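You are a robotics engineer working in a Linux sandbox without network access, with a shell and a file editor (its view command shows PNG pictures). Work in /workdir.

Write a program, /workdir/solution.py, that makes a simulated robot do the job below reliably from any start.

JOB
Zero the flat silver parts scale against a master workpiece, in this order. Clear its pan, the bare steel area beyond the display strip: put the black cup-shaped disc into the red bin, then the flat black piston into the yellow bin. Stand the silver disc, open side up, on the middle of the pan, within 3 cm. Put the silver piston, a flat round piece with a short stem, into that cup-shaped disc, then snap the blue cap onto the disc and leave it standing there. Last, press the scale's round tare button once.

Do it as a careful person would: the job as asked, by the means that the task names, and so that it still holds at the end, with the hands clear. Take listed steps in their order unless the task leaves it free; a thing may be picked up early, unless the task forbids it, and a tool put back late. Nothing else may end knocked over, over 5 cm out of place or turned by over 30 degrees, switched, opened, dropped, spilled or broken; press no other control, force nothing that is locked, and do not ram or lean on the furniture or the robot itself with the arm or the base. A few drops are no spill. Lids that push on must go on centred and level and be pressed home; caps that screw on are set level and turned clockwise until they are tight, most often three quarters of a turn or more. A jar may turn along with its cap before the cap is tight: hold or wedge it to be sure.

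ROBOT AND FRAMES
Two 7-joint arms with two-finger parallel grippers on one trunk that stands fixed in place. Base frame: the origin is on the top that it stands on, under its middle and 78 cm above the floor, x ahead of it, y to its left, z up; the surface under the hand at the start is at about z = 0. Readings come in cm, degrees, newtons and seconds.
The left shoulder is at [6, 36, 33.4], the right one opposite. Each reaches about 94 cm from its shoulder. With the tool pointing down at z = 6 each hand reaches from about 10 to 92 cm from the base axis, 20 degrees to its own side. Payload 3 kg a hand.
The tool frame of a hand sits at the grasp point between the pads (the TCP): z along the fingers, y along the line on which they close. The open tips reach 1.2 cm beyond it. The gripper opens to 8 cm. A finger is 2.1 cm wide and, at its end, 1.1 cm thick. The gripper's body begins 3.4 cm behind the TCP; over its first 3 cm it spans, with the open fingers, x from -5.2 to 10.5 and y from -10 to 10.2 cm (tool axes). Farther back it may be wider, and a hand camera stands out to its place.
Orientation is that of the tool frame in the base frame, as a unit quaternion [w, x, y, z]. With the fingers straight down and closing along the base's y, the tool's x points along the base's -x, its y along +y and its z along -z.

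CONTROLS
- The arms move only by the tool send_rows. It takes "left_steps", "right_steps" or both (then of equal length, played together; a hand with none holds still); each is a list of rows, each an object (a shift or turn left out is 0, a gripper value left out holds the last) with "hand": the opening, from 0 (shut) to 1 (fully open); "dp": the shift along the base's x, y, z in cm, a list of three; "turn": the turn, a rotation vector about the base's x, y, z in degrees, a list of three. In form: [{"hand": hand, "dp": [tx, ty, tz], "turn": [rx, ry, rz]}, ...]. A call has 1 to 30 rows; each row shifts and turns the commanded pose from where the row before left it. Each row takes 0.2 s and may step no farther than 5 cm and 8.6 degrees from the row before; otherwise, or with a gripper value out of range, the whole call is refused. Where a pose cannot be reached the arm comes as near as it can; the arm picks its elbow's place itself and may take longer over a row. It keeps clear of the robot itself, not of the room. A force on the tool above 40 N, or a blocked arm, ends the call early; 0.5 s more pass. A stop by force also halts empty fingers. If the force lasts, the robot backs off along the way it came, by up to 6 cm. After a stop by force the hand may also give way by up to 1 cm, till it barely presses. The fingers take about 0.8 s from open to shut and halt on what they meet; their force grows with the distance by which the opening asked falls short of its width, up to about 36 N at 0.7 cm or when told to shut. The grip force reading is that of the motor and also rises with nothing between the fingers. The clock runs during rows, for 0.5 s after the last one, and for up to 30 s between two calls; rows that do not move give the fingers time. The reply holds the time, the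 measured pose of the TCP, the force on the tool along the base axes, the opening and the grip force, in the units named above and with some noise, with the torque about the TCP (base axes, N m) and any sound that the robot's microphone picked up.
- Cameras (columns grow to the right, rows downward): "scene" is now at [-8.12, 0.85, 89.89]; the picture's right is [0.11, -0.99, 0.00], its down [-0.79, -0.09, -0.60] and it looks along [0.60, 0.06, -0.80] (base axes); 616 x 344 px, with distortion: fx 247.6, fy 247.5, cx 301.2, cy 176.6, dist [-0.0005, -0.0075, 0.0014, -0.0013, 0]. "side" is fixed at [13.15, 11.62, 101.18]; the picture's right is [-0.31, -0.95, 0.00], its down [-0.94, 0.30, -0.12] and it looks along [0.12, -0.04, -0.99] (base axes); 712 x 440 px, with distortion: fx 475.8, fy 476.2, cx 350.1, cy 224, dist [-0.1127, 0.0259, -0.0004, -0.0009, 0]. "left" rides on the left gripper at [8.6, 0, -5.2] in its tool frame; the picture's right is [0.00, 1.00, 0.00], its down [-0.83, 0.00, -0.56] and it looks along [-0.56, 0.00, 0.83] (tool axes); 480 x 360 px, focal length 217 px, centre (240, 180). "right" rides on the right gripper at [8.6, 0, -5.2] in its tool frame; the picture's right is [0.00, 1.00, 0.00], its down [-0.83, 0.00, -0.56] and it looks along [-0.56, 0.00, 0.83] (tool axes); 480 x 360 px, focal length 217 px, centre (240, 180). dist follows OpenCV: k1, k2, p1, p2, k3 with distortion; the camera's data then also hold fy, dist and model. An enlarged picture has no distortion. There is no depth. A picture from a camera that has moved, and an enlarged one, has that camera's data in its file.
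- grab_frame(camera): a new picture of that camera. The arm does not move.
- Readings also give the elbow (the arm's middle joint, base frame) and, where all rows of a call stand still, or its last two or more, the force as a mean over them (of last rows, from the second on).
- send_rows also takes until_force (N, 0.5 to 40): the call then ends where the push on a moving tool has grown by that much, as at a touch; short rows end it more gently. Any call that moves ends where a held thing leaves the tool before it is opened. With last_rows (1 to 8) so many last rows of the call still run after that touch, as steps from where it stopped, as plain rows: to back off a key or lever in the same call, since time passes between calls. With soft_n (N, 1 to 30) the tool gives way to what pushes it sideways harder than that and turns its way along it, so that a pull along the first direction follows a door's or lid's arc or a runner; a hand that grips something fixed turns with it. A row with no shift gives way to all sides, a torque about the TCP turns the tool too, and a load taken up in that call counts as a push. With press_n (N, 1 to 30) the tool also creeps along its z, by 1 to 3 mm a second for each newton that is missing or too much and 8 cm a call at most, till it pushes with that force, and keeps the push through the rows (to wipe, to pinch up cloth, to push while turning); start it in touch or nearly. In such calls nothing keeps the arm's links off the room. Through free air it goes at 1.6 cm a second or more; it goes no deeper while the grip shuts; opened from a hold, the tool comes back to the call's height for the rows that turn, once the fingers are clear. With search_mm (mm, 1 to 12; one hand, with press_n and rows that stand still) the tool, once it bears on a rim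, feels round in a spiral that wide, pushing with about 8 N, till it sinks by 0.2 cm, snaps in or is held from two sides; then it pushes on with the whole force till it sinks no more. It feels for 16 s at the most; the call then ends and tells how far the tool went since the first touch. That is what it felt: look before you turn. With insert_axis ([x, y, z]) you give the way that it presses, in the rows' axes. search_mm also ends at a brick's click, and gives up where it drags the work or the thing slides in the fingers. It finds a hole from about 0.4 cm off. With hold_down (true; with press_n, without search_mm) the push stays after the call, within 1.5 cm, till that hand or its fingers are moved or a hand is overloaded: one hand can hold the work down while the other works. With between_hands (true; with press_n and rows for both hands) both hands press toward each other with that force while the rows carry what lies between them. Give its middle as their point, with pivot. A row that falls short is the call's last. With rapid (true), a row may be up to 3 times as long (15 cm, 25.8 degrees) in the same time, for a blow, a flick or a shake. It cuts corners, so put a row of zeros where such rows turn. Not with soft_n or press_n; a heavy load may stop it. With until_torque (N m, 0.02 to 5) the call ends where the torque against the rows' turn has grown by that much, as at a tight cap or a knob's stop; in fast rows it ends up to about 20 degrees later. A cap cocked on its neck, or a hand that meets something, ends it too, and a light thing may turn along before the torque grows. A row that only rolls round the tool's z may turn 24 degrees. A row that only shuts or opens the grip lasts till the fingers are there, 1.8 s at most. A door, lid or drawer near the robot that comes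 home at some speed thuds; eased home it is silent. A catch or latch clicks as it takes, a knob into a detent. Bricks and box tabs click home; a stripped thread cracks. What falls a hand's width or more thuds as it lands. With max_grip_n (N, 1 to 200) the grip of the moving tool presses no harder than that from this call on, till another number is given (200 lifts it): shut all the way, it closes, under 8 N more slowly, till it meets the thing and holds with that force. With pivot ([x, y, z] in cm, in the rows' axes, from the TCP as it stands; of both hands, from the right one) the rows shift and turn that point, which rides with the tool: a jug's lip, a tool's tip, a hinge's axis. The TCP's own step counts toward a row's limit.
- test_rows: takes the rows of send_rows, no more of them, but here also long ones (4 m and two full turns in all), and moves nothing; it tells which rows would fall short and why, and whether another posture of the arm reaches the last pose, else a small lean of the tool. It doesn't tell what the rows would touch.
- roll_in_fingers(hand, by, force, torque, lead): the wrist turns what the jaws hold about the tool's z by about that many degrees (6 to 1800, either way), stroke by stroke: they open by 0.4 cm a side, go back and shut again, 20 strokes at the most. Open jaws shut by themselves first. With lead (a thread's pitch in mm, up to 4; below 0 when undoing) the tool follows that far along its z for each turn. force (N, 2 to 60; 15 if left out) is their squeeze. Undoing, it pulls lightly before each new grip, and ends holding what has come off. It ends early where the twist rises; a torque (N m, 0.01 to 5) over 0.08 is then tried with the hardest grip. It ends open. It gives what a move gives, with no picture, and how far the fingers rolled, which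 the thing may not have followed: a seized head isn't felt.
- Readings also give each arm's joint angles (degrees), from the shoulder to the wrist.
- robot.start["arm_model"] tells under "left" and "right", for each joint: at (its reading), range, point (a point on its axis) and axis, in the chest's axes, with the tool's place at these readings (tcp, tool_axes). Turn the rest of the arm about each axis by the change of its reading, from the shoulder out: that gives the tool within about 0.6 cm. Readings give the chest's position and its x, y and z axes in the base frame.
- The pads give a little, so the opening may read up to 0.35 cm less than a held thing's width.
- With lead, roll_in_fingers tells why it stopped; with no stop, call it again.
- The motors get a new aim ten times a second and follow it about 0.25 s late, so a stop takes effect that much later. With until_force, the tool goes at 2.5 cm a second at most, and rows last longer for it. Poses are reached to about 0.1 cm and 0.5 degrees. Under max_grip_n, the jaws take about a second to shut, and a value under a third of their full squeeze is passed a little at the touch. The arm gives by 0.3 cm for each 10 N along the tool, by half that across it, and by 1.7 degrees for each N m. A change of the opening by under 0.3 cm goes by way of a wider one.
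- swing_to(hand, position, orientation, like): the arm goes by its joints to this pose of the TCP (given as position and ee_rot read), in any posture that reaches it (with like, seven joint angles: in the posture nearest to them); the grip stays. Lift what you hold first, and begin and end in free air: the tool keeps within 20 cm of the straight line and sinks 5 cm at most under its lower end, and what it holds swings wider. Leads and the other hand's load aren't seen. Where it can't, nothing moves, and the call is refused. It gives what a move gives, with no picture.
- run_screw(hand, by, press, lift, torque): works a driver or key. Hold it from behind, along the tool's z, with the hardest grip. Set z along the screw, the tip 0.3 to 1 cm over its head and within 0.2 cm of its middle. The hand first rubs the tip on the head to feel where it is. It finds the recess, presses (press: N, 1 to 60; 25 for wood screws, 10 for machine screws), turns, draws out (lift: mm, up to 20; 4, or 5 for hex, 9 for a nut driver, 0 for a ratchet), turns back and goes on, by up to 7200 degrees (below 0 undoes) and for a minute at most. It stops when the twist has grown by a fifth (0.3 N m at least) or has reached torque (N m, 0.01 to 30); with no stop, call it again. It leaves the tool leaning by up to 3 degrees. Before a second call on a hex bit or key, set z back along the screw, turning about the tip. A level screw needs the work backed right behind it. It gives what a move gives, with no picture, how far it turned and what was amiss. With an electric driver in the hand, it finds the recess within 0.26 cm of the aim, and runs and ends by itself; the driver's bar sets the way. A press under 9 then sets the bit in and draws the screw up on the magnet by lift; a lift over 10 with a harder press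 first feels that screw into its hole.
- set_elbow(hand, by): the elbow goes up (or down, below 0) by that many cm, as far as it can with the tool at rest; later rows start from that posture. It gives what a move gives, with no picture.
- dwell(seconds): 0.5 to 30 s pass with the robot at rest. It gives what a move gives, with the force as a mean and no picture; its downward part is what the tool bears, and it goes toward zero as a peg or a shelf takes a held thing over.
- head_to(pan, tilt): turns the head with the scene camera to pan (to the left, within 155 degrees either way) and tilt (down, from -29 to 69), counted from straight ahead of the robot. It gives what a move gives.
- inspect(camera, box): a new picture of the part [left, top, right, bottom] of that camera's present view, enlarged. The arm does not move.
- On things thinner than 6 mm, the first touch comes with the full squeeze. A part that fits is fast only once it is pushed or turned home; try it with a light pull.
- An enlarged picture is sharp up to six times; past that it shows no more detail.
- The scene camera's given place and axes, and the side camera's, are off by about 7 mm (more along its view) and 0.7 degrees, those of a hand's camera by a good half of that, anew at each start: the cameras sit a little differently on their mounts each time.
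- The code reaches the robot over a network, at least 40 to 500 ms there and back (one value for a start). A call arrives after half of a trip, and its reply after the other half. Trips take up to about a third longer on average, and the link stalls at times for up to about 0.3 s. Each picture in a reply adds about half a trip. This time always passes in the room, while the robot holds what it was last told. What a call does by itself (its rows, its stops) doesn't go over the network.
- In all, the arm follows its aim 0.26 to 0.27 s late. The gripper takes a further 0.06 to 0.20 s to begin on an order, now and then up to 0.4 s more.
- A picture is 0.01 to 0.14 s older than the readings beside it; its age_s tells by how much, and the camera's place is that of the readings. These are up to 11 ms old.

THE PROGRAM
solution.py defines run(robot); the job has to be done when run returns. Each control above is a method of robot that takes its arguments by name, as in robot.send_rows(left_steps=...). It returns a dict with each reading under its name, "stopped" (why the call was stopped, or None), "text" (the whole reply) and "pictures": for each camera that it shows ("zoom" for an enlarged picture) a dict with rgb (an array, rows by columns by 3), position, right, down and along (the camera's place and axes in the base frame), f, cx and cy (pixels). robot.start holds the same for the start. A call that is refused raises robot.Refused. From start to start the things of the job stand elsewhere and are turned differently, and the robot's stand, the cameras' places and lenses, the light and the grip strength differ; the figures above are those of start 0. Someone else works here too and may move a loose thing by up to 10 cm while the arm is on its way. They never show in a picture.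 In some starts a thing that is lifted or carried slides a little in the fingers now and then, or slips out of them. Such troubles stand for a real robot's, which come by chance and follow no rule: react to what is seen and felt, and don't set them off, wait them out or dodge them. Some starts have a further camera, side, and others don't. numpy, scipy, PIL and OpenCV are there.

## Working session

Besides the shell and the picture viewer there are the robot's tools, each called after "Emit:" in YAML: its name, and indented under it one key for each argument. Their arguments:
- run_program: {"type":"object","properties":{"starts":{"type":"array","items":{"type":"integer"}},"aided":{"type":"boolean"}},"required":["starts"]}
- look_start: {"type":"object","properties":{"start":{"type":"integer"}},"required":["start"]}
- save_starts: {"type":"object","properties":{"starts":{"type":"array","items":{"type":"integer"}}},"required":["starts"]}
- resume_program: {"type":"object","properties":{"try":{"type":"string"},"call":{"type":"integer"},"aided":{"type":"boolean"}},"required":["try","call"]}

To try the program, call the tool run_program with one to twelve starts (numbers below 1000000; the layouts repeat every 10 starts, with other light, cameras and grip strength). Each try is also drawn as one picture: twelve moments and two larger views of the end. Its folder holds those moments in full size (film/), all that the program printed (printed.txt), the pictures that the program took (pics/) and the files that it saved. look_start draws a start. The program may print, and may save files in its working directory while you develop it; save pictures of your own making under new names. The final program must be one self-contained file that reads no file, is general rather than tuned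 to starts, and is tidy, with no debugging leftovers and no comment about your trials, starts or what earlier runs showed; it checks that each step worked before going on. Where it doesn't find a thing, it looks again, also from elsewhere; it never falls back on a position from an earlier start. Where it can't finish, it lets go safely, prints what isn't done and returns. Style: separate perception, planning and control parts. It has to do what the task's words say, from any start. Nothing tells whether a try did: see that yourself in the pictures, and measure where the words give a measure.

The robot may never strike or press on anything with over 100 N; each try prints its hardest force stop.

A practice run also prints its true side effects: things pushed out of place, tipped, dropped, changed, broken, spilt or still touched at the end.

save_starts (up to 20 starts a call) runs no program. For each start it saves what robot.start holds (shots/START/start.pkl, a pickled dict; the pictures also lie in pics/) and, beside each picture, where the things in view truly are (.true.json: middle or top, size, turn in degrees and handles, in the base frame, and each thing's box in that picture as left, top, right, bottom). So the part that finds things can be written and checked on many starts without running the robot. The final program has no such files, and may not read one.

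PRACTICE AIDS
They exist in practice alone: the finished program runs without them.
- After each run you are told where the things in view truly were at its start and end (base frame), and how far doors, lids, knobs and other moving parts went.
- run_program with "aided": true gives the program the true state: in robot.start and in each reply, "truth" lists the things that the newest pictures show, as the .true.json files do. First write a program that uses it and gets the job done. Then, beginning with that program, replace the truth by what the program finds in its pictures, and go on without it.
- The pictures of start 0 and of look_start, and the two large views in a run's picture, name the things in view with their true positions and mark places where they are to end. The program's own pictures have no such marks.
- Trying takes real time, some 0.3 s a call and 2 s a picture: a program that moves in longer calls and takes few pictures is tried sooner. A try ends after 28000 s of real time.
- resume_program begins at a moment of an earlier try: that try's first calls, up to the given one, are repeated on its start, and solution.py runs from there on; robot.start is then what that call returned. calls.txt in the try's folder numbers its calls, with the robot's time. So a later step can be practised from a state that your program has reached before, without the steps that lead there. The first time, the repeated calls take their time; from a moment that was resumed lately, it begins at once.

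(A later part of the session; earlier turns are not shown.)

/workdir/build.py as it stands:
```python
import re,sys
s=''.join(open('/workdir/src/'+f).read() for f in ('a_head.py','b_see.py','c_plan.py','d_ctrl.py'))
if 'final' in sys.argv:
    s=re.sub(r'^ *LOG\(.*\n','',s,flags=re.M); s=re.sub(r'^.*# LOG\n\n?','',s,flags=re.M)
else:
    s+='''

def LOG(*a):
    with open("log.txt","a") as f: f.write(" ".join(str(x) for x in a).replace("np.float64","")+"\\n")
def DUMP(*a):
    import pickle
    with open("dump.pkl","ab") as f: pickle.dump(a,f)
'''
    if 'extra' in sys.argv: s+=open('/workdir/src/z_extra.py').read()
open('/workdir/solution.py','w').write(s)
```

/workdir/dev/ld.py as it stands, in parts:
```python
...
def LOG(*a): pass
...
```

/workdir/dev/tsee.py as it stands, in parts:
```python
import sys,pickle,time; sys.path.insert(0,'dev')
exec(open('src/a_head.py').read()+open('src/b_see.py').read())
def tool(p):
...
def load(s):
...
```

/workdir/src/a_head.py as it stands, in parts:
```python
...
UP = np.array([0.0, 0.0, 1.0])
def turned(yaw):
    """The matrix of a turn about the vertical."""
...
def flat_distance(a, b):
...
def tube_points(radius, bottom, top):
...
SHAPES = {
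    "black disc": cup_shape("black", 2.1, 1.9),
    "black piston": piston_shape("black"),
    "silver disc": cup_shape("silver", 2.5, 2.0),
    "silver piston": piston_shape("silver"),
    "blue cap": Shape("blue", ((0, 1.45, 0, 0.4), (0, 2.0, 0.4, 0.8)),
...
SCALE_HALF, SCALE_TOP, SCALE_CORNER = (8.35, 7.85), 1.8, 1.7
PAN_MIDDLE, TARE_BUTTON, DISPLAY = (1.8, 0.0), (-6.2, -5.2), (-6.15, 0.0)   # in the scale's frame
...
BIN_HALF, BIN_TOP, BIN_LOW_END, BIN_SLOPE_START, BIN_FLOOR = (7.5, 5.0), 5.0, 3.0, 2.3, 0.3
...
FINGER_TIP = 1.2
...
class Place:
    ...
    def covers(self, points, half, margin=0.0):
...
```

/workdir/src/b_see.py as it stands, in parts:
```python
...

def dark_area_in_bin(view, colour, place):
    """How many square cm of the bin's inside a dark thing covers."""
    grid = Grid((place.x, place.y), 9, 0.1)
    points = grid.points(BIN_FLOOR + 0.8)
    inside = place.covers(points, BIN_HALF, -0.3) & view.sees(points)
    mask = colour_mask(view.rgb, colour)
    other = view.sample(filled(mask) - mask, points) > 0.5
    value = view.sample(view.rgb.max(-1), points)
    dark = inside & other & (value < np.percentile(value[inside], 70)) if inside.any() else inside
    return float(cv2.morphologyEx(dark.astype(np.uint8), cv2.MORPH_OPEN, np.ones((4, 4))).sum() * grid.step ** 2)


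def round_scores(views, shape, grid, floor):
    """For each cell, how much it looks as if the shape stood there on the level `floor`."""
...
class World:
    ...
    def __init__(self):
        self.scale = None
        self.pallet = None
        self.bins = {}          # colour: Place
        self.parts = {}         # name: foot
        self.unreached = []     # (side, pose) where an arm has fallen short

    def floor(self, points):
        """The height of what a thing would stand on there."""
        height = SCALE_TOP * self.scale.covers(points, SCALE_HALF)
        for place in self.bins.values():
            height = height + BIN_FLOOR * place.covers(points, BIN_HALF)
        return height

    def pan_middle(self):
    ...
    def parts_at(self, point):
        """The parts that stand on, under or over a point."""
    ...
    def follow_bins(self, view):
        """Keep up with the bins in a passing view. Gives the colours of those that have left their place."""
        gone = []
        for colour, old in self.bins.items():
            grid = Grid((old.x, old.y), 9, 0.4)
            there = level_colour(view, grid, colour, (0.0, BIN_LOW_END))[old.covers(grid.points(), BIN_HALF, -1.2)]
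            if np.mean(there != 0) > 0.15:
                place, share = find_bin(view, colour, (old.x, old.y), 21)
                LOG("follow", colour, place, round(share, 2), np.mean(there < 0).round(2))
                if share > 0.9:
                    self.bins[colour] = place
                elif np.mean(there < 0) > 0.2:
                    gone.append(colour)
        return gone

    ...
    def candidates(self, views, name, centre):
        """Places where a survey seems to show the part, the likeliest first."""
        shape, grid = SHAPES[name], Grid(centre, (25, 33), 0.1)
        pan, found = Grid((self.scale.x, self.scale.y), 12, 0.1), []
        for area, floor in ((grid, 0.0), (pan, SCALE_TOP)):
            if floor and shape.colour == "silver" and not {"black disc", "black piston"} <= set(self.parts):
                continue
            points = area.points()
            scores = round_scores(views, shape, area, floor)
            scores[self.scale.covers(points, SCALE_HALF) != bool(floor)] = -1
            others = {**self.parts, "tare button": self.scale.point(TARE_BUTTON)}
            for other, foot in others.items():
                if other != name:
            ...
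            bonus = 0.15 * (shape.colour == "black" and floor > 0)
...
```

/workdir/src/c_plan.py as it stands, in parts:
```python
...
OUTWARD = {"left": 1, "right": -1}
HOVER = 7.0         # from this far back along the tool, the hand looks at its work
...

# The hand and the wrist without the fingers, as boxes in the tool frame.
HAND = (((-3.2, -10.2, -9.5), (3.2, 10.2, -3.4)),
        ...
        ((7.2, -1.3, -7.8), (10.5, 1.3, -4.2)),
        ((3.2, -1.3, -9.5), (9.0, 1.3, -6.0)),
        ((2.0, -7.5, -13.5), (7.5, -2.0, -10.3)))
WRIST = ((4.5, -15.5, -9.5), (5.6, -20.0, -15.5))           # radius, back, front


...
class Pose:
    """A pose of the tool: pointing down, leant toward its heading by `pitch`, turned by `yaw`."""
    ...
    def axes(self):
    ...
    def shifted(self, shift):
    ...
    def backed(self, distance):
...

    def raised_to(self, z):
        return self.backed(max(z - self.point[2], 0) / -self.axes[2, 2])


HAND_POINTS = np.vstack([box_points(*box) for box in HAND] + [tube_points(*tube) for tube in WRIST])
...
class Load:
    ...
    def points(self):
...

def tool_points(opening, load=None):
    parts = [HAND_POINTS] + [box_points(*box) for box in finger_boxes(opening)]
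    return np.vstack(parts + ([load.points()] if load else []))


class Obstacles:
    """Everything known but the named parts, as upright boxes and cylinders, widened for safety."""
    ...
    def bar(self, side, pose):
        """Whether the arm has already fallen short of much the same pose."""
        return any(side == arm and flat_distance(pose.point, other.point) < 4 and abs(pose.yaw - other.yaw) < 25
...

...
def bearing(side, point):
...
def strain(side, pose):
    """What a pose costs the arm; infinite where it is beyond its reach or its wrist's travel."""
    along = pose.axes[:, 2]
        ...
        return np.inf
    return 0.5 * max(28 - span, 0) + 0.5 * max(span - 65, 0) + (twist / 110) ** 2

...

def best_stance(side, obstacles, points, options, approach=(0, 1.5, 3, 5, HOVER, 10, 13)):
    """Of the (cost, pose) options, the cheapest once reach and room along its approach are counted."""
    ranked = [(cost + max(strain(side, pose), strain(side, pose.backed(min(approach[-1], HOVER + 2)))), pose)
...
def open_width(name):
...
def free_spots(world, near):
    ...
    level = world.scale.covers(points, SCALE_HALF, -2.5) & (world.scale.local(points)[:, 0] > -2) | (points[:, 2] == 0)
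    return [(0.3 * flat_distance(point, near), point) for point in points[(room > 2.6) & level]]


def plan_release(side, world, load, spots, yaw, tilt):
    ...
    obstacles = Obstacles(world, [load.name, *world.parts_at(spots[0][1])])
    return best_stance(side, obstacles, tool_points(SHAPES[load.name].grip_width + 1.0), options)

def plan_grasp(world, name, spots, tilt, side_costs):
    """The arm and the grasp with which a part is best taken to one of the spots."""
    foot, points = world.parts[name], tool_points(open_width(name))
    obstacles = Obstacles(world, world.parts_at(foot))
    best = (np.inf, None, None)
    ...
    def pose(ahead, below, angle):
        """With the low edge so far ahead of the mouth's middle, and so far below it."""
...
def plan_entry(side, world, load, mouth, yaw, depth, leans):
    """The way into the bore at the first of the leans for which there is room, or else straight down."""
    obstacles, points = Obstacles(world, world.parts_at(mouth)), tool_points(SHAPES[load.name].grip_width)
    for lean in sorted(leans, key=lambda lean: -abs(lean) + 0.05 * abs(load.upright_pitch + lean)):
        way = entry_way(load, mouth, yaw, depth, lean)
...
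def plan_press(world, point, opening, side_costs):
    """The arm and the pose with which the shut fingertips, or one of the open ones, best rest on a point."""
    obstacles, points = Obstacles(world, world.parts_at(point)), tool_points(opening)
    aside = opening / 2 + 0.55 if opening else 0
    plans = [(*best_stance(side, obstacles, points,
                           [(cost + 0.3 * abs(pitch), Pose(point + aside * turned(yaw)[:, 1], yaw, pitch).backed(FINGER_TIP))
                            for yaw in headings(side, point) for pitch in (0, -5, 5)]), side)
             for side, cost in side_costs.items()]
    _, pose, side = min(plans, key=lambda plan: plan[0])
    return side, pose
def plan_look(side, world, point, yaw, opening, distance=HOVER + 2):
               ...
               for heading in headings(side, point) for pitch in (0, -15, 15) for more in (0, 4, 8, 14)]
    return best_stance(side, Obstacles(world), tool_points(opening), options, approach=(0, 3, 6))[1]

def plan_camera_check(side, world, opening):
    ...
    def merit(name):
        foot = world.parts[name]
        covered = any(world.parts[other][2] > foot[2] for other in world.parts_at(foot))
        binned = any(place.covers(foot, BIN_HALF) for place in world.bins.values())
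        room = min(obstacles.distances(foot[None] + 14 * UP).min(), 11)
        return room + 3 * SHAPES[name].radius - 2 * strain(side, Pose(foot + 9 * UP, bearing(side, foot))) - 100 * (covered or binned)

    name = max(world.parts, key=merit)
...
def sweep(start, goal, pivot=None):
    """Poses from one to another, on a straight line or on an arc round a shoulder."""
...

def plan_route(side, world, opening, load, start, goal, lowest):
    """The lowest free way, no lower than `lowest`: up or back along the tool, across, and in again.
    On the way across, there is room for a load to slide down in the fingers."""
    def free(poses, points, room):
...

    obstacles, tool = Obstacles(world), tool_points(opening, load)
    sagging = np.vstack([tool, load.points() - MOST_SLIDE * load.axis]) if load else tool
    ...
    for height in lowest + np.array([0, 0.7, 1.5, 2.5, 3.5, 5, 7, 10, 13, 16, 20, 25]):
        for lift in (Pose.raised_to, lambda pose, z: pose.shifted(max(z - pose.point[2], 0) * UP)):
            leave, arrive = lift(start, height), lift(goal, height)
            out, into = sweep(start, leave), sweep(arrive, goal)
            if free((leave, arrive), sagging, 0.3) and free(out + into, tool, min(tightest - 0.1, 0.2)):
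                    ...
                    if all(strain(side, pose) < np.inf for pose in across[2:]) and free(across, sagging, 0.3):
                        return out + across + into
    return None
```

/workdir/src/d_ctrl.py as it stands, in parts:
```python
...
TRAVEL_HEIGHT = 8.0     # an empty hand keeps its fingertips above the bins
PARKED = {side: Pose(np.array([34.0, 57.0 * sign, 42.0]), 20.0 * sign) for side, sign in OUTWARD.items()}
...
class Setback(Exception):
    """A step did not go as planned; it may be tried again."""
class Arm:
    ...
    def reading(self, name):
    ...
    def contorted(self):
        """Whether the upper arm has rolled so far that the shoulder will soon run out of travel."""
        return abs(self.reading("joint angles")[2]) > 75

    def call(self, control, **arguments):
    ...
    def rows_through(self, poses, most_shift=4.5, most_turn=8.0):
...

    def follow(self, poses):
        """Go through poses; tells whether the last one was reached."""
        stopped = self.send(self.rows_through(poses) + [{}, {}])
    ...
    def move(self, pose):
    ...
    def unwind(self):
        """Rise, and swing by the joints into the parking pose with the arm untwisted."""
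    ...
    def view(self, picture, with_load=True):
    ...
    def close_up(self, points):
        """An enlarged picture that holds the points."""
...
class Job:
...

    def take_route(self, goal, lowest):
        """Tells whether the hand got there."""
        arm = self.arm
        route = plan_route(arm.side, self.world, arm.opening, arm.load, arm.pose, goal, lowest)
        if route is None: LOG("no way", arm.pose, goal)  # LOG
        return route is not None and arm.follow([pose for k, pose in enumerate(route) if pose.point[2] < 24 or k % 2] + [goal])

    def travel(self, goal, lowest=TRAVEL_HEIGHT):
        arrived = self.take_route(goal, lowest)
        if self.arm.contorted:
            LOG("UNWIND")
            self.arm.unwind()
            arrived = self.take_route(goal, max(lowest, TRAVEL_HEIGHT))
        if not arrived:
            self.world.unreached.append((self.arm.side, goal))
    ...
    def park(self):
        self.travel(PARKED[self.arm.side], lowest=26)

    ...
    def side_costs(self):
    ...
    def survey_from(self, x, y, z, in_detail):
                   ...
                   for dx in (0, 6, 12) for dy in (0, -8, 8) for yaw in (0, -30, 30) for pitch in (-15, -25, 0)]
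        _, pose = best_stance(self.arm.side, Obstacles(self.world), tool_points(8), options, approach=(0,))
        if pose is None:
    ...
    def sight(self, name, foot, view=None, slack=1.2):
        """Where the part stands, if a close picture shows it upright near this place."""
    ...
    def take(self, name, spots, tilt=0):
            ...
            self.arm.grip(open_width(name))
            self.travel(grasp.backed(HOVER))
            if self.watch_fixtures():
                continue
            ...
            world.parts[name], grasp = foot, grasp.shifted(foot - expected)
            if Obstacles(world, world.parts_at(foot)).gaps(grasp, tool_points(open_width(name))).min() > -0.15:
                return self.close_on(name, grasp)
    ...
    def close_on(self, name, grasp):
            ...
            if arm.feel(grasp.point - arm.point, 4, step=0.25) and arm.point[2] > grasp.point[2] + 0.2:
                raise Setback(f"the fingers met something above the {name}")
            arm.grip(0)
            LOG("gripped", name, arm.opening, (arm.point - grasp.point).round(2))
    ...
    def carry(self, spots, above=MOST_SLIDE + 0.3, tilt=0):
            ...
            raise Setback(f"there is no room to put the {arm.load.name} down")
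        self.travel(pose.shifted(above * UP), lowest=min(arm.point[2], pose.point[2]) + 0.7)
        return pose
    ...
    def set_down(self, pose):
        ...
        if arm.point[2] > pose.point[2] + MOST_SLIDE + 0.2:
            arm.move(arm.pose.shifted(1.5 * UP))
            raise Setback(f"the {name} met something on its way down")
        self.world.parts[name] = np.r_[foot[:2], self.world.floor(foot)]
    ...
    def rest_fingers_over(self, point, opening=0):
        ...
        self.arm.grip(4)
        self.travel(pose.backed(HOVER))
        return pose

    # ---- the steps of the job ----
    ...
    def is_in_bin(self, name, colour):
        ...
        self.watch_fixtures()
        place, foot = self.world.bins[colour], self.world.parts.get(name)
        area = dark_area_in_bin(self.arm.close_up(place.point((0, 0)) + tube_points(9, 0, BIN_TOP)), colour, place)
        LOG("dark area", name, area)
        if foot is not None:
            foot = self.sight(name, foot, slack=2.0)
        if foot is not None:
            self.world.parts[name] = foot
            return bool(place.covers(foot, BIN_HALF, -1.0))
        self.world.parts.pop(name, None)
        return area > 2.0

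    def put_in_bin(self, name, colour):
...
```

```bash
cd /workdir && cat dev/tplan.py dev/ld.py; ls; ls runs 2>/dev/null | tail -30
```

```text
exec(open('/workdir/dev/ld.py').read())
import json,time
def truth(n):
    T={}
    for f in glob.glob(f'/workdir/shots/{n}/pics/*.true.json'):
        for t in json.load(open(f))['things']:
            c=t.get('centre') or t.get('top'); nm=t['name']
            if nm=='disc' and c[2]<6: nm='black disc' if t['size'][2]<2.3 else 'silver disc'
            elif nm=='piston' and c[2]<6: nm='black piston' if c[2]>2 else 'silver piston'
            elif nm=='cap': nm='blue cap'
            T[nm]=t
    return T
def world_of(n):
    T={**truth(n+10),**truth(n)}; w=World()
    p=T['parts scale pan']['top']; w.scale=Place(p[0]-1.8,p[1],0)
    p=T['pallet plate']['centre']; w.pallet=Place(p[0],p[1],0)
    for c,k in (('red','rejects bin'),('yellow','pistons bin')):
        w.bins[c]=Place(*T[k]['centre'][:2],T[k]['yaw'])
    for k in SHAPES:
        if k in T: w.parts[k]=np.array([*T[k]['centre'][:2],T[k]['foot_top_z'][0]])
    return w
def f(p): return 'None' if p is None else f"({p.point[0]:.0f},{p.point[1]:.0f},{p.point[2]:.1f} y{p.yaw:.0f} p{p.pitch:.0f})"
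if __name__=='__main__':
  for n in range(10):
    try: w=world_of(n)
    except KeyError as e: print(n,'missing',e); continue
    t0=time.time(); cur='right'; out=[plan_camera_check('right',w,6)[0]]
    for name,spots,tilt,ab in (('black disc',lambda:bin_spots(w.bins['red']),20,6.9),('black piston',lambda:bin_spots(w.bins['yellow']),20,6.9),('silver disc',lambda:[(0,w.pan_middle())],0,1.9),('silver piston',lambda:[(0,w.pan_middle()+2.5*UP)],0,1.9),('blue cap',lambda:[(0,w.pan_middle()+2.5*UP)],0,1.9)):
        if name not in w.parts: out.append(name+' unknown'); continue
        side,g=plan_grasp(w,name,spots(),tilt,{s:3.0*(s!=cur) for s in SHOULDERS})
        if side is None: out.append(name+' NO GRASP'); del w.parts[name]; continue
        cur=side; load=planned_load(name,g.pitch); del w.parts[name]
        c,r=plan_release(side,w,load,spots(),g.yaw,tilt)
        route=plan_route(side,w,SHAPES[name].grip_width,load,g,r.shifted(ab*UP),min(g.point[2],r.point[2])+.7)
        out.append(f"{side[0]}{f(g)}>{f(r)} top {'NOWAY' if not route else round(max(p.point[2] for p in route),1)}")
        if name=='silver disc': w.parts[name]=w.pan_middle()
    s,p=plan_press(w,w.scale.point(TARE_BUTTON,2.05),{s:3.0*(s!=cur) for s in SHOULDERS})
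    print(n,round(time.time()-t0),' | '.join(out),'| tare',s,f(p))
import pickle,glob,sys
import numpy as np
def LOG(*a): pass
def DUMP(*a): pass
for f in ('a_head.py','b_see.py','c_plan.py','d_ctrl.py'): exec(open('/workdir/src/'+f).read())
def dumps(run):
    out=[]
    try:
        with open(f'/workdir/runs/{run}/dump.pkl','rb') as f:
            while True:
                try: out.append(pickle.load(f))
                except EOFError: break
    except FileNotFoundError: pass
    return out
build.py
dev
pics
runs
shots
solution.py
src
start0
012_start28
012_start29
013_start21
014_start22
015_start22
016_start22
017_start22
017_start30
017_start31
017_start33
017_start34
017_start35
017_start36
017_start37
017_start38
018_start35
019_start33
020_start33
021_start38
022_start33
022_start38
022_start39
022_start40
022_start43
022_start46
022_start48
022_start52
023_start46
024_start0
025_start43
```

```bash
cd /workdir; cat src/z_extra.py; cat runs/022_start43/printed.txt; cat runs/022_start39/printed.txt; grep -v '^J' runs/022_start39/log.txt | head -80
```

```text
def run(robot):
    job = Job(robot); R, L = job.arms['right'], job.arms['left']
    button=np.array([12.8,0.9,2.05])
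    for arm in (R,L):
        s=OUTWARD[arm.side]
        if arm is L: R.move(PARKED['right'])
        arm.move(Pose(np.array([36.,15*s,30]),0,0))
        arm.move(Pose(np.array([28.,0,16]),-60*s,0))
        print(arm.side, arm.reading('joint angles'))
        for pitch in (0,5,10,15,20,-5,-10,-15,-20):
            line=[]
            for yaw in range(-20,251,15):
                if not (pitch==0 or np.cos(np.radians(yaw))*pitch<-0.5*abs(pitch)): line.append('.'); continue
                yaw*=-s
                pose=Pose(button,yaw,pitch).backed(1.2)
                mid=Pose(np.array([28.,0,12]),yaw,pitch)
                way=[Pose(mid.point,(yaw+arm.pose.yaw)/2,pitch/2),mid,pose.backed(7),pose]
                t=robot.test_rows(**{f'{arm.side}_steps':arm.rows_through(way,100,200)})['text']
                line.append('O' if 'every row is in reach' in t else 'b' if 'body' in t else 'a' if 'other arm' in t else 'j' if 'joint' in t else '?')
                if line[-1]!='O': LOG(arm.side,yaw,pitch,t)
            print(f'{pitch:4d}',' '.join(line))
        arm.move(Pose(np.array([36.,15*s,30]),0,0))
Setback: the black disc was no longer under the fingers.
Setback: there is no room to press.
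Setback: there is no room to press.
Setback: there is no room to press.
Setback: there is no room to press.
Setback: there is no room to press.
Setback: there is no room to press.
Not done: press the tare button.
Setback: the black disc slipped out of the fingers.
Setback: the silver disc slipped out of the fingers.
Setback: the silver disc was no longer under the fingers.
Setback: the silver disc met something on its way down.
Setback: the silver disc met something on its way down.
Setback: the silver disc met something on its way down.
Setback: the silver disc met something on its way down.
Setback: the silver disc met something on its way down.
Setback: the silver disc met something on its way down.
While withdrawing: the silver disc met something on its way down.
Not done: put the silver piston into the disc; snap the blue cap on; press the tare button.
pallet (25.2,-0.5,2) 0.26
sight blue cap [ 36.6 -19.7   0. ] -> [ 36.77 -19.96  -0.46] 0.71
sight black disc [ 30.5 -10.5   1.8] -> [ 30.65 -10.8    0.81] 0.59
sight black piston [29.5 -3.1  1.8] -> [29.51 -3.05  1.81] 0.68
sight silver disc [29.   9.2  0. ] -> [29.23  9.57 -0.95] 0.75
sight silver piston [44.1  0.   0. ] -> [44.61  0.09 -0.92] 0.61
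survey (31, 0, 28) (26.4,-7.9,0) None {'red': (32.5,22.1,100)} {'blue cap': [36.6, -19.7, 0.0], 'black disc': [30.4, -10.5, 1.8], 'black piston': [29.5, -3.1, 1.8], 'silver disc': [29.1, 9.3, 0.0], 'silver piston': [44.1, 0.1, 0.0]}
pallet (54.2,-0.2,0) 0.52
survey (53, 4, 36) (26.4,-7.9,0) (54.2,-0.2,0) {'red': (32.5,22.1,100)} {'blue cap': [36.6, -19.7, 0.0], 'black disc': [30.4, -10.5, 1.8], 'black piston': [29.5, -3.1, 1.8], 'silver disc': [29.1, 9.3, 0.0], 'silver piston': [44.1, 0.1, 0.0]}
survey (38, 20, 30) (26.4,-7.9,0) (54.2,-0.2,0) {'red': (32.5,23.3,101)} {'blue cap': [36.6, -19.7, 0.0], 'black disc': [30.4, -10.5, 1.8], 'black piston': [29.5, -3.1, 1.8], 'silver disc': [29.1, 9.3, 0.0], 'silver piston': [44.1, 0.1, 0.0]}
survey (38, -18, 30) (26.4,-7.9,0) (54.2,-0.2,0) {'red': (32.5,23.3,101), 'yellow': (37.6,-38.4,179)} {'blue cap': [36.6, -19.7, 0.0], 'black disc': [30.4, -10.5, 1.8], 'black piston': [29.5, -3.1, 1.8], 'silver disc': [29.1, 9.3, 0.0], 'silver piston': [44.1, 0.1, 0.0]}
plan black disc right Pose(point=array([ 30.44692725, -10.46816497,   3.7       ]), yaw=(50.0), pitch=0)
calibrated silver disc right [-0.08  0.36 -0.73] [-0.03  0.28  0.18] [0.15 0.29 0.27 0.07 0.19 0.22 0.19]
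scale (26.5,-7.8,-1) 0.67 (26.5,-7.9,-1) 0.68
sight black disc [ 30.45 -10.47   1.8 ] -> [ 30.81 -10.56   1.78] 0.68
sight black disc [ 30.8  -10.58   1.8 ] -> [ 30.8  -10.56   1.79] 0.67
gripped black disc 3.86 [ 0.01  0.05 -0.02]
follow red (32.5,23.5,100) 0.94 0.0
scale (1.3,-33.0,2) 0.0 (23.9,4.0,8) 0.03
bin pose Pose(point=array([32.51892386, 23.27418058,  2.17998629]), yaw=(30.0), pitch=(0.2033978460295363)) right
SETBACK the black disc slipped out of the fingers [32.36 23.56  3.61] 109.2
follow red (32.5,23.5,100) 1.0 0.0
scale (26.9,-8.1,-2) 0.0 (24.9,3.4,13) 0.03
dark area black disc 15.410000000000004
plan black piston right Pose(point=array([29.51452637, -3.05419005,  3.77      ]), yaw=(50.0), pitch=0)
follow red (32.9,22.8,101) 0.27 0.0
scale (26.5,-7.7,1) 0.33 (26.5,-7.7,1) 0.33
sight black piston [29.51 -3.05  1.8 ] -> [29.77 -3.01  1.85] 0.62
sight black piston [29.79 -2.98  1.8 ] -> [29.77 -3.    1.79] 0.62
gripped black piston 0.63 [-0.01 -0.23 -0.09]
follow yellow (38.1,-38.9,180) 1.01 0.0
scale (26.9,-7.7,0) 0.19 (26.9,-7.7,0) 0.19
bin pose Pose(point=array([ 39.48622808, -38.58433996,   2.17961772]), yaw=(60.0), pitch=(0.0774519423488046)) right
set down [-0.1   0.02  0.06]
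follow yellow (38.0,-38.8,180) 0.98 0.0
scale (27.0,-7.8,0) 0.18 (27.0,-7.8,0) 0.18
dark area black piston 6.960000000000002
sight black piston [ 39.48 -38.39   0.3 ] -> [ 39.5  -38.48   0.62] 0.63
plan silver disc right Pose(point=array([29.08104828,  9.30093855,  2.        ]), yaw=(60.0), pitch=0)
follow red (32.5,23.5,101) 0.75 0.0
scale (26.4,-7.7,-1) 0.09 (26.7,-4.8,13) 0.06
sight silver disc [29.08  9.3   0.  ] -> [ 2.929e+01  9.720e+00 -1.000e-02] 0.56
sight silver disc [29.28  9.71  0.  ] -> [ 2.931e+01  9.720e+00 -1.000e-02] 0.57
gripped silver disc 3.86 [ 0.04 -0.06  0.03]
TEXT stopped in row 8 (right hand): the held thing left the tool; the commanded pose is now the measured one [] [29.16  7.56  6.2 ] 0.01
SETBACK the silver disc slipped out of the fingers [29.16  7.56  6.2 ] 182.5
sight silver disc [29.56  9.56  0.  ] -> [29.51  9.54 -0.21] 0.78
survey ((29.16), (7.56), 24) (26.4,-7.8,0) (54.2,-0.2,0) {'red': (32.7,23.1,100), 'yellow': (38.0,-38.8,180)} {'blue cap': [36.6, -19.7, 0.0], 'silver piston': [44.1, 0.1, 0.0], 'black piston': [39.5, -38.4, 0.3], 'silver disc': [29.5, 9.5, 0.0]}
plan silver disc right Pose(point=array([29.46073627,  9.52526654,  2.        ]), yaw=(70.0), pitch=0)
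follow red (32.8,23.3,99) 0.93 0.0
scale (26.4,-7.6,-2) 0.08 (26.8,-4.2,12) 0.05
sight silver disc [29.46  9.53  0.  ] -> [29.45  9.6  -0.  ] 0.55
sight silver disc [29.45  9.59  0.  ] -> [29.16  9.22  0.59] 0.06
SETBACK the silver disc was no longer under the fingers [29.48  9.7   8.91] 203.1
plan silver disc right Pose(point=array([29.4479478 ,  9.59411032,  2.        ]), yaw=(70.0), pitch=0)
follow red (32.7,23.5,101) 0.89 0.0
scale (26.4,-7.6,-2) 0.07 (30.3,-3.1,13) 0.05
sight silver disc [29.45  9.59  0.  ] -> [29.1  10.16  0.9 ] 0.03
sight silver disc [31.95 23.79  0.  ] -> [32.03 23.89 -0.07] 0.64
survey ((29.447947798996488), (9.594110316293824), 24) (26.3,-7.8,0) (54.2,-0.2,0) {'red': (32.7,23.3,100), 'yellow': (38.0,-38.8,180)} {'blue cap': [36.6, -19.7, 0.0], 'silver piston': [44.1, 0.1, 0.0], 'black piston': [39.5, -38.4, 0.3], 'silver disc': [32.0, 23.9, 0.3]}
plan silver disc right Pose(point=array([32.00915467, 23.86046909,  2.3       ]), yaw=(30.0), pitch=0)
follow red (32.6,23.5,101) 1.0 0.0
scale (1.1,-33.0,3) 0.0 (28.6,4.6,22) 0.03
sight silver disc [32.01 23.86  0.3 ] -> [32.   23.98 -0.11] 0.62
sight silver disc [31.77 23.84  0.3 ] -> [32.   23.98 -0.13] 0.63
gripped silver disc 3.8 [-0.11  0.27  0.12]
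load silver disc [-0.47 -0.03  0.4 ] 0.1 0.62
follow red (35.8,21.5,9) 0.07 0.32
scale (26.5,-7.9,0) 0.49 (26.5,-7.9,0) 0.49
gone [(32.6,23.5,101)]
survey ((32.55576658691912), (23.530954070092363), 24) (26.3,-7.8,0) (54.2,-0.2,0) {'yellow': (38.0,-38.8,180), 'red': (32.5,23.4,101)} {'blue cap': [36.6, -19.7, 0.0], 'silver piston': [44.1, 0.1, 0.0], 'black piston': [39.5, -38.4, 0.3]}
load silver disc [0.02 0.06 0.03] 0.2 0.61
scale (26.5,-7.8,0) 0.53 (26.5,-7.8,0) 0.52
set down [ 0.12 -0.02 -0.27]
sight silver disc [28.48 -7.83  1.8 ] -> [28.5  -7.85  1.36] 0.55
follow yellow (37.4,-39.0,181) 0.21 0.0
scale (26.5,-7.9,0) 0.57 (26.4,-7.8,0) 0.57
plan silver piston right Pose(point=array([44.08122336,  0.08293443,  2.20087099]), yaw=(0.0), pitch=15)
scale (27.2,-7.9,1) 0.06 (27.9,-0.1,-13) 0.06
sight silver piston [44.08  0.08  0.  ] -> [ 4.468e+01  3.200e-01 -2.000e-02] 0.64
```

```bash
cd /workdir && cp -r src dev/src_before_025 && python - <<'EOF'
import re
def sub(path, pairs):
    s=open(path).read()
    for a,b in pairs:
        assert s.count(a)==1, (s.count(a), a)
        s=s.replace(a,b)
    open(path,'w').write(s)

sub('src/c_plan.py', [
('''        ((3.2, -1.3, -9.5), (9.0, 1.3, -6.0)),
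        ((2.0, -7.5, -13.5), (7.5, -2.0, -10.3)))
''','''        ((3.2, -1.3, -9.5), (9.0, 1.3, -6.0)),
        ((-5.0, 3.0, -15.0), (5.0, 9.5, -10.3)),
        ((-0.8, -10.8, -12.8), (0.8, -4.0, -7.0)))
'''),
('# The hand and the wrist without the fingers, as boxes in the tool frame.','# The left hand and wrist without the fingers, as boxes in the tool frame; the right ones mirror them.'),
('''def tool_points(opening, load=None):
    parts = [HAND_POINTS] +''','''def tool_points(side, opening, load=None):
    parts = [HAND_POINTS * [1, OUTWARD[side], 1]] +'''),
('return 0.5 * max(28 - span, 0) + 0.5','return max(30 - span, 0) + 0.5'),
('tool_points(SHAPES[load.name].grip_width + 1.0), options)','tool_points(side, SHAPES[load.name].grip_width + 1.0), options)'),
('''    foot, points = world.parts[name], tool_points(open_width(name))
''','''    foot = world.parts[name]
'''),
('''best_stance(side, obstacles, points,
                                        [(cost, load''','''best_stance(side, obstacles, tool_points(side, open_width(name)),
                                        [(cost, load'''),
('tool_points(SHAPES[load.name].grip_width)\n','tool_points(side, SHAPES[load.name].grip_width)\n'),
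('''    obstacles, points = Obstacles(world, world.parts_at(point)), tool_points(opening)
    aside = opening / 2 + 0.55 if opening else 0
    plans = [(*best_stance(side, obstacles, points,
                           [(cost + 0.3 * abs(pitch), Pose(point + aside * turned(yaw)[:, 1], yaw, pitch).backed(FINGER_TIP))
                            for yaw in headings(side, point) for pitch in (0, -5, 5)]), side)
             for side, cost in side_costs.items()]
''','''    def resting(yaw, pitch):
        tip = (0, -opening / 2 - 0.55, FINGER_TIP) if opening else (0.9 * np.clip(pitch / 10, -1, 1), 0, FINGER_TIP)
        return Pose(point - Pose(point, yaw, pitch).axes @ tip, yaw, pitch)

    obstacles, most_lean = Obstacles(world, world.parts_at(point)), 5 if opening else 15
    plans = [(*best_stance(side, obstacles, tool_points(side, opening),
                           [(cost + 0.3 * abs(pitch), resting(yaw, pitch))
                            for yaw in headings(side, point) for pitch in range(-most_lean, most_lean + 1, 5)]), side)
             for side, cost in side_costs.items()]
'''),
('Obstacles(world), tool_points(opening), options, approach=(0, 3, 6))','Obstacles(world), tool_points(side, opening), options, approach=(0, 3, 6))'),
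('''def plan_route(side, world, opening, load, start, goal, lowest):
    """The lowest free way, no lower than `lowest`: up or back along the tool, across, and in again.
''','''def plan_routes(side, world, opening, load, start, goal, lowest):
    """Free ways, the lowest first and none lower than `lowest`: up or back along the tool, across, and in again.
'''),
('Obstacles(world), tool_points(opening, load)','Obstacles(world), tool_points(side, opening, load)'),
('''        for lift in (Pose.raised_to, lambda pose, z: pose.shifted(max(z - pose.point[2], 0) * UP)):
            leave, arrive = lift(start, height), lift(goal, height)
''','''        for lift in (Pose.backed_to, Pose.raised_to) if max(abs(start.pitch), abs(goal.pitch)) > 2 else (Pose.raised_to,):
            leave, arrive = lift(start, height), lift(goal, height)
'''),
('''                        return out + across + into
    return None
''','''                        yield out + across + into
'''),
('''    def raised_to(self, z):
        return self.backed(max(z - self.point[2], 0) / -self.axes[2, 2])
''','''    def backed_to(self, z):
        return self.backed(max(z - self.point[2], 0) / -self.axes[2, 2])

    def raised_to(self, z):
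        return self.shifted(max(z - self.point[2], 0) * UP)
'''),
('''    return [(0.3 * flat_distance(point, near), point) for point in points[(room > 2.6) & level]]
''','''    return [(0.3 * flat_distance(point, near), point) for point in points[(room > 2.6) & level]
            if all(flat_distance(point, other) > 5 for other in world.taken)]
'''),
('"""Whether the arm has already fallen short of much the same pose."""','"""Whether the arm has already failed to reach much the same pose."""'),
])

sub('src/b_see.py', [
('''def dark_area_in_bin(view, colour, place):
    """How many square cm of the bin's inside a dark thing covers."""
''','''def dark_thing_in_bin(view, colour, place):
    """The place of a dark thing that lies in the bin, whichever way up, or None."""
'''),
('''    return float(cv2.morphologyEx(dark.astype(np.uint8), cv2.MORPH_OPEN, np.ones((4, 4))).sum() * grid.step ** 2)
''','''    dark = cv2.morphologyEx(dark.astype(np.uint8), cv2.MORPH_OPEN, np.ones((4, 4))) > 0
    LOG("dark area", dark.sum() * grid.step ** 2)
    return np.median(grid.points(BIN_FLOOR)[dark], axis=0) if dark.sum() * grid.step ** 2 > 2.0 else None
'''),
('''        self.unreached = []     # (side, pose) where an arm has fallen short
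''','''        self.unreached = []     # (side, pose) where an arm has fallen short
        self.taken = []         # places where something unseen stands
'''),
('''        height = SCALE_TOP * self.scale.covers(points, SCALE_HALF)
        for place in self.bins.values():
            height = height + BIN_FLOOR * place.covers(points, BIN_HALF)
        return height
''','''        return SCALE_TOP * self.scale.covers(points, SCALE_HALF) + BIN_FLOOR * self.in_bins(points)

    def in_bins(self, points):
        return np.any([place.covers(points, BIN_HALF) for place in self.bins.values()], axis=0)
'''),
('''                if share > 0.9:
''','''                if share > 0.9 and flat_distance(view.origin, (place.x, place.y)) < view.origin[2]:
'''),
('''            scores = round_scores(views, shape, area, floor)
''','''            scores = round_scores(views, shape, area, floor) - 0.2 * self.in_bins(points)
'''),
])
sub('src/c_plan.py', [
('''        binned = any(place.covers(foot, BIN_HALF) for place in world.bins.values())
''',''),
('''        return room + 3 * SHAPES[name].radius - 2 * strain(side, Pose(foot + 9 * UP, bearing(side, foot))) - 100 * (covered or binned)
''','''        effort = strain(side, Pose(foot + 9 * UP, bearing(side, foot)))
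        return room + 3 * SHAPES[name].radius - 2 * effort - 100 * (covered or world.in_bins(foot))
'''),
])

sub('src/d_ctrl.py', [
('''        """Whether the upper arm has rolled so far that the shoulder will soon run out of travel."""
        return abs(self.reading("joint angles")[2]) > 75
''','''        """Whether the shoulder has wound itself up to near the end of its travel."""
        return np.abs(self.reading("joint angles")[:3]).max() > 135
'''),
('''    def follow(self, poses):
''','''    def can_follow(self, poses):
        samples = [poses[k] for k in np.unique(np.linspace(0, len(poses) - 1, 30).round().astype(int))]
        try:
            verdict = self.robot.test_rows(**{f"{self.side}_steps": self.rows_through(samples, np.inf, np.inf)})["text"]
        except self.robot.Refused:
            return False
        if "every row is in reach" not in verdict: LOG("TEST", self.side, poses[-1], verdict[:400].replace("\\n", " "))  # LOG
        return "every row is in reach" in verdict

    def follow(self, poses):
'''),
('''    def take_route(self, goal, lowest):
        """Tells whether the hand got there."""
        arm = self.arm
        route = plan_route(arm.side, self.world, arm.opening, arm.load, arm.pose, goal, lowest)
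        if route is None: LOG("no way", arm.pose, goal)  # LOG
        return route is not None and arm.follow([pose for k, pose in enumerate(route) if pose.point[2] < 24 or k % 2] + [goal])

    def travel(self, goal, lowest=TRAVEL_HEIGHT):
        arrived = self.take_route(goal, lowest)
        if self.arm.contorted:
            LOG("UNWIND")
            self.arm.unwind()
            arrived = self.take_route(goal, max(lowest, TRAVEL_HEIGHT))
''','''    def take_route(self, goal, lowest, onward):
        """Tells whether the hand got there."""
        arm = self.arm
        routes = plan_routes(arm.side, self.world, arm.opening, arm.load, arm.pose, goal, lowest)
        for route in itertools.islice(routes, 20):
            if arm.can_follow(route + sweep(goal, onward or goal)):
                return arm.follow([pose for k, pose in enumerate(route) if pose.point[2] < 24 or k % 2] + [goal])
        LOG("no way", arm.pose, goal)
        return False

    def travel(self, goal, lowest=TRAVEL_HEIGHT, onward=None):
        """Go to a pose by a free way, and such that the arm can go on from there to the pose `onward`."""
        arrived = self.take_route(goal, lowest, onward)
        if not arrived and self.arm.contorted:
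            LOG("UNWIND")
            self.arm.unwind()
            arrived = self.take_route(goal, max(lowest, TRAVEL_HEIGHT), onward)
'''),
('self.travel(PARKED[self.arm.side], lowest=26)','self.travel(PARKED[self.arm.side], lowest=14)'),
('Obstacles(self.world), tool_points(8), options, approach=(0,))','Obstacles(self.world), tool_points(self.arm.side, 8), options, approach=(0,))'),
('''            self.travel(grasp.backed(HOVER))
            if self.watch''','''            self.travel(grasp.backed(HOVER), onward=grasp)
            if self.watch'''),
('tool_points(open_width(name))).min()','tool_points(side, open_width(name))).min()'),
('''                raise Setback(f"the fingers met something above the {name}")
''','''                self.world.unreached.append((arm.side, grasp))
                raise Setback(f"the hand met something on its way to the {name}")
'''),
('lowest=min(arm.point[2], pose.point[2]) + 0.7)','min(arm.point[2], pose.point[2]) + 0.7, onward=pose)'),
('''            arm.move(arm.pose.shifted(1.5 * UP))
''','''            self.world.taken.append(foot)
            arm.move(arm.pose.shifted(1.5 * UP))
'''),
('''        self.travel(pose.backed(HOVER))
        return pose
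''','''        self.travel(pose.backed(HOVER), onward=pose)
        return pose
'''),
('''        place, foot = self.world.bins[colour], self.world.parts.get(name)
        area = dark_area_in_bin(self.arm.close_up(place.point((0, 0)) + tube_points(9, 0, BIN_TOP)), colour, place)
        LOG("dark area", name, area)
        if foot is not None:
            foot = self.sight(name, foot, slack=2.0)
        if foot is not None:
            self.world.parts[name] = foot
            return bool(place.covers(foot, BIN_HALF, -1.0))
        self.world.parts.pop(name, None)
        return area > 2.0
''','''        place, foot = self.world.bins[colour], self.world.parts.pop(name, None)
        if foot is not None:
            foot = self.sight(name, foot, slack=2.0)
        if foot is None:
            foot = dark_thing_in_bin(self.arm.close_up(place.point((0, 0)) + tube_points(9, 0, BIN_TOP)), colour, place)
        if foot is not None:
            self.world.parts[name] = foot
        return foot is not None and place.covers(foot, BIN_HALF, -0.5)
'''),
])
s=open('dev/tplan.py').read()
s=s.replace("route=plan_route(side,w,SHAPES[name].grip_width,load,g,r.shifted(ab*UP),min(g.point[2],r.point[2])+.7)","route=next(plan_routes(side,w,SHAPES[name].grip_width,load,g,r.shifted(ab*UP),min(g.point[2],r.point[2])+.7),None)")
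s=s.replace("plan_press(w,w.scale.point(TARE_BUTTON,2.05),{","plan_press(w,w.scale.point(TARE_BUTTON,2.05),0,{")
s=s.replace("  for n in range(10):","  for n in map(int,sys.argv[1:]):")
open('dev/tplan.py','w').write(s)
EOF
grep -n "raised_to\|tool_points" src/*.py; (python dev/tplan.py 0 1 2 3 4 > /tmp/p1 & python dev/tplan.py 5 6 7 8 9 > /tmp/p2; wait; cat /tmp/p1 /tmp/p2)
```

```text
src/c_plan.py:53:    def raised_to(self, z):
src/c_plan.py:89:def tool_points(side, opening, load=None):
src/c_plan.py:204:    return best_stance(side, obstacles, tool_points(side, SHAPES[load.name].grip_width + 1.0), options)
src/c_plan.py:216:            taking, grasp = best_stance(side, obstacles, tool_points(side, open_width(name)),
src/c_plan.py:242:    obstacles, points = Obstacles(world, world.parts_at(mouth)), tool_points(side, SHAPES[load.name].grip_width)
src/c_plan.py:257:    plans = [(*best_stance(side, obstacles, tool_points(side, opening),
src/c_plan.py:269:    return best_stance(side, Obstacles(world), tool_points(side, opening), options, approach=(0, 3, 6))[1]
src/c_plan.py:324:    obstacles, tool = Obstacles(world), tool_points(side, opening, load)
src/c_plan.py:328:        for lift in (Pose.backed_to, Pose.raised_to) if max(abs(start.pitch), abs(goal.pitch)) > 2 else (Pose.raised_to,):
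src/d_ctrl.py:119:        self.send(self.rows_through([self.pose.raised_to(30)]))
src/d_ctrl.py:217:        _, pose = best_stance(self.arm.side, Obstacles(self.world), tool_points(self.arm.side, 8), options, approach=(0,))
src/d_ctrl.py:342:            if Obstacles(world, world.parts_at(foot)).gaps(grasp, tool_points(side, open_width(name))).min() > -0.15:
src/d_ctrl.py:459:            self.arm.move(self.arm.pose.raised_to(32))
0 27 black disc | r(31,7,3.8 y60 p5)>(40,31,4.3 y30 p5) top 11.2 | r(36,13,3.8 y60 p0)>(50,-14,2.3 y30 p0) top 9.2 | r(25,22,2.1 y80 p5)>(33,10,3.9 y80 p5) top 6.3 | r(48,10,2.1 y0 p5)>(33,10,6.4 y0 p5) top 9.8 | r(42,-2,1.6 y110 p0)>(33,10,5.8 y110 p0) top 9.2 | tare right (25,5,3.2 y60 p0)
1 21 silver disc | r(26,-6,3.8 y60 p-5)>(30,31,3.3 y80 p-5) top 10.2 | l(31,4,3.8 y-50 p0)>(36,-24,2.3 y-60 p0) top 9.2 | r(24,16,2.0 y70 p0)>(28,-0,3.8 y70 p0) top 6.2 | r(39,4,2.0 y20 p0)>(28,-0,6.3 y20 p0) top 9.7 | r(37,-12,1.6 y80 p0)>(28,-0,5.8 y80 p0) top 9.2 | tare left (20,-6,3.2 y-70 p0)
2 20 silver disc | r(26,-9,3.9 y50 p-10)>(28,19,3.4 y30 p-10) top 10.3 | r(24,-3,3.9 y60 p-5)>(41,-29,2.4 y50 p-5) top 9.3 | r(16,10,2.1 y60 p-5)>(23,-5,3.9 y60 p-5) top 6.3 | r(36,-1,2.1 y0 p-5)>(23,-5,6.4 y50 p-5) top 9.8 | r(32,-17,1.7 y70 p-10)>(23,-5,6.0 y70 p-10) top 9.4 | tare left (15,-10,3.2 y-80 p0)
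3 11 black disc | r(25,3,3.7 y60 p0)>(26,27,2.2 y110 p0) top 9.1 | r(24,10,3.9 y70 p-5)>(41,-27,2.4 y20 p-5) top 9.3 | r(18,17,2.1 y90 p5)>(21,6,3.9 y90 p5) top 6.3 | r(37,4,2.0 y0 p0)>(21,6,6.3 y10 p0) top 9.7 | blue cap unknown | tare right (12,1,3.4 y180 p15)
4 30 black disc | r(22,0,3.7 y70 p0)>(32,23,4.2 y80 p0) top 11.1 | r(18,7,4.0 y70 p-15)>(38,-29,3.5 y50 p-15) top 10.4 | r(16,18,2.0 y110 p0)>(23,6,3.8 y110 p0) top 6.2 | r(36,7,2.0 y-20 p0)>(23,6,6.3 y10 p0) top 9.7 | blue cap unknown | tare right (15,0,3.2 y150 p0)
5 28 black piston | r(32,-8,3.7 y50 p0)>(29,24,2.2 y100 p0) top 9.1 | r(26,0,4.0 y60 p-15)>(39,-35,4.5 y40 p-15) top 11.4 | r(14,10,2.0 y80 p0)>(28,-3,3.8 y80 p0) top 6.2 | r(39,8,2.0 y10 p0)>(28,-3,6.3 y10 p0) top 9.7 | r(37,-15,1.6 y70 p-5)>(28,-3,5.9 y70 p-5) top 9.3 | tare left (20,-8,3.2 y-70 p0)
6 85 black disc | r(27,1,4.0 y0 p20)>(38,29,4.5 y40 p30) top 11.4 | r(35,6,3.8 y10 p0)>(42,-18,2.3 y10 p0) top 10.0 | r(20,18,2.0 y80 p0)>(32,6,3.8 y90 p0) top 6.2 | r(40,10,2.3 y-10 p20)>(32,6,6.6 y0 p20) top 10.0 | r(40,-6,1.6 y90 p0)>(32,6,5.8 y90 p0) top 9.2 | tare right (24,1,3.2 y60 p0)
7 5 black disc | r(41,1,3.7 y70 p0)>(38,28,2.2 y90 p0) top 9.1 | r(37,7,3.8 y50 p0)>(48,-24,2.3 y50 p0) top 9.2 | r(35,14,2.0 y70 p0)>(37,1,3.8 y70 p0) top 6.2 | r(47,10,2.1 y0 p5)>(37,1,6.4 y0 p5) top 9.8 | r(45,-11,1.6 y70 p0)>(37,1,5.8 y70 p0) top 9.2 | tare right (29,-4,3.2 y50 p0)
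8 24 silver disc | r(22,-13,4.0 y50 p-20)>(24,18,3.5 y100 p-10) top 10.4 | l(23,-4,3.8 y-70 p0)>(27,-36,2.3 y-40 p0) top 10.0 | r(15,6,2.1 y70 p-5)>(23,-8,3.9 y70 p-5) top 6.3 | r(40,1,2.3 y0 p20)>(23,-8,6.6 y190 p20) top 10.0 | l(32,-20,1.6 y-60 p0)>(23,-8,5.8 y-60 p0) top 9.2 | tare left (15,-13,3.2 y-80 p0)
9 26 silver disc | r(31,-11,3.9 y50 p-10)>(32,23,2.3 y30 p0) top 9.2 | r(30,-3,3.8 y50 p0)>(40,-39,4.2 y0 p-10) top 11.1 | r(29,10,2.1 y70 p-5)>(28,-8,3.9 y60 p-5) top 6.3 | r(45,0,2.3 y0 p20)>(28,-8,6.6 y-40 p20) top 10.0 | r(37,-20,1.7 y-10 p-10)>(28,-8,6.0 y0 p-10) top 9.4 | tare left (20,-13,3.2 y-70 p0)
```

```bash
cd /workdir && python build.py && python -c "import ast;ast.parse(open('solution.py').read())"
```

```text
(no output)
```

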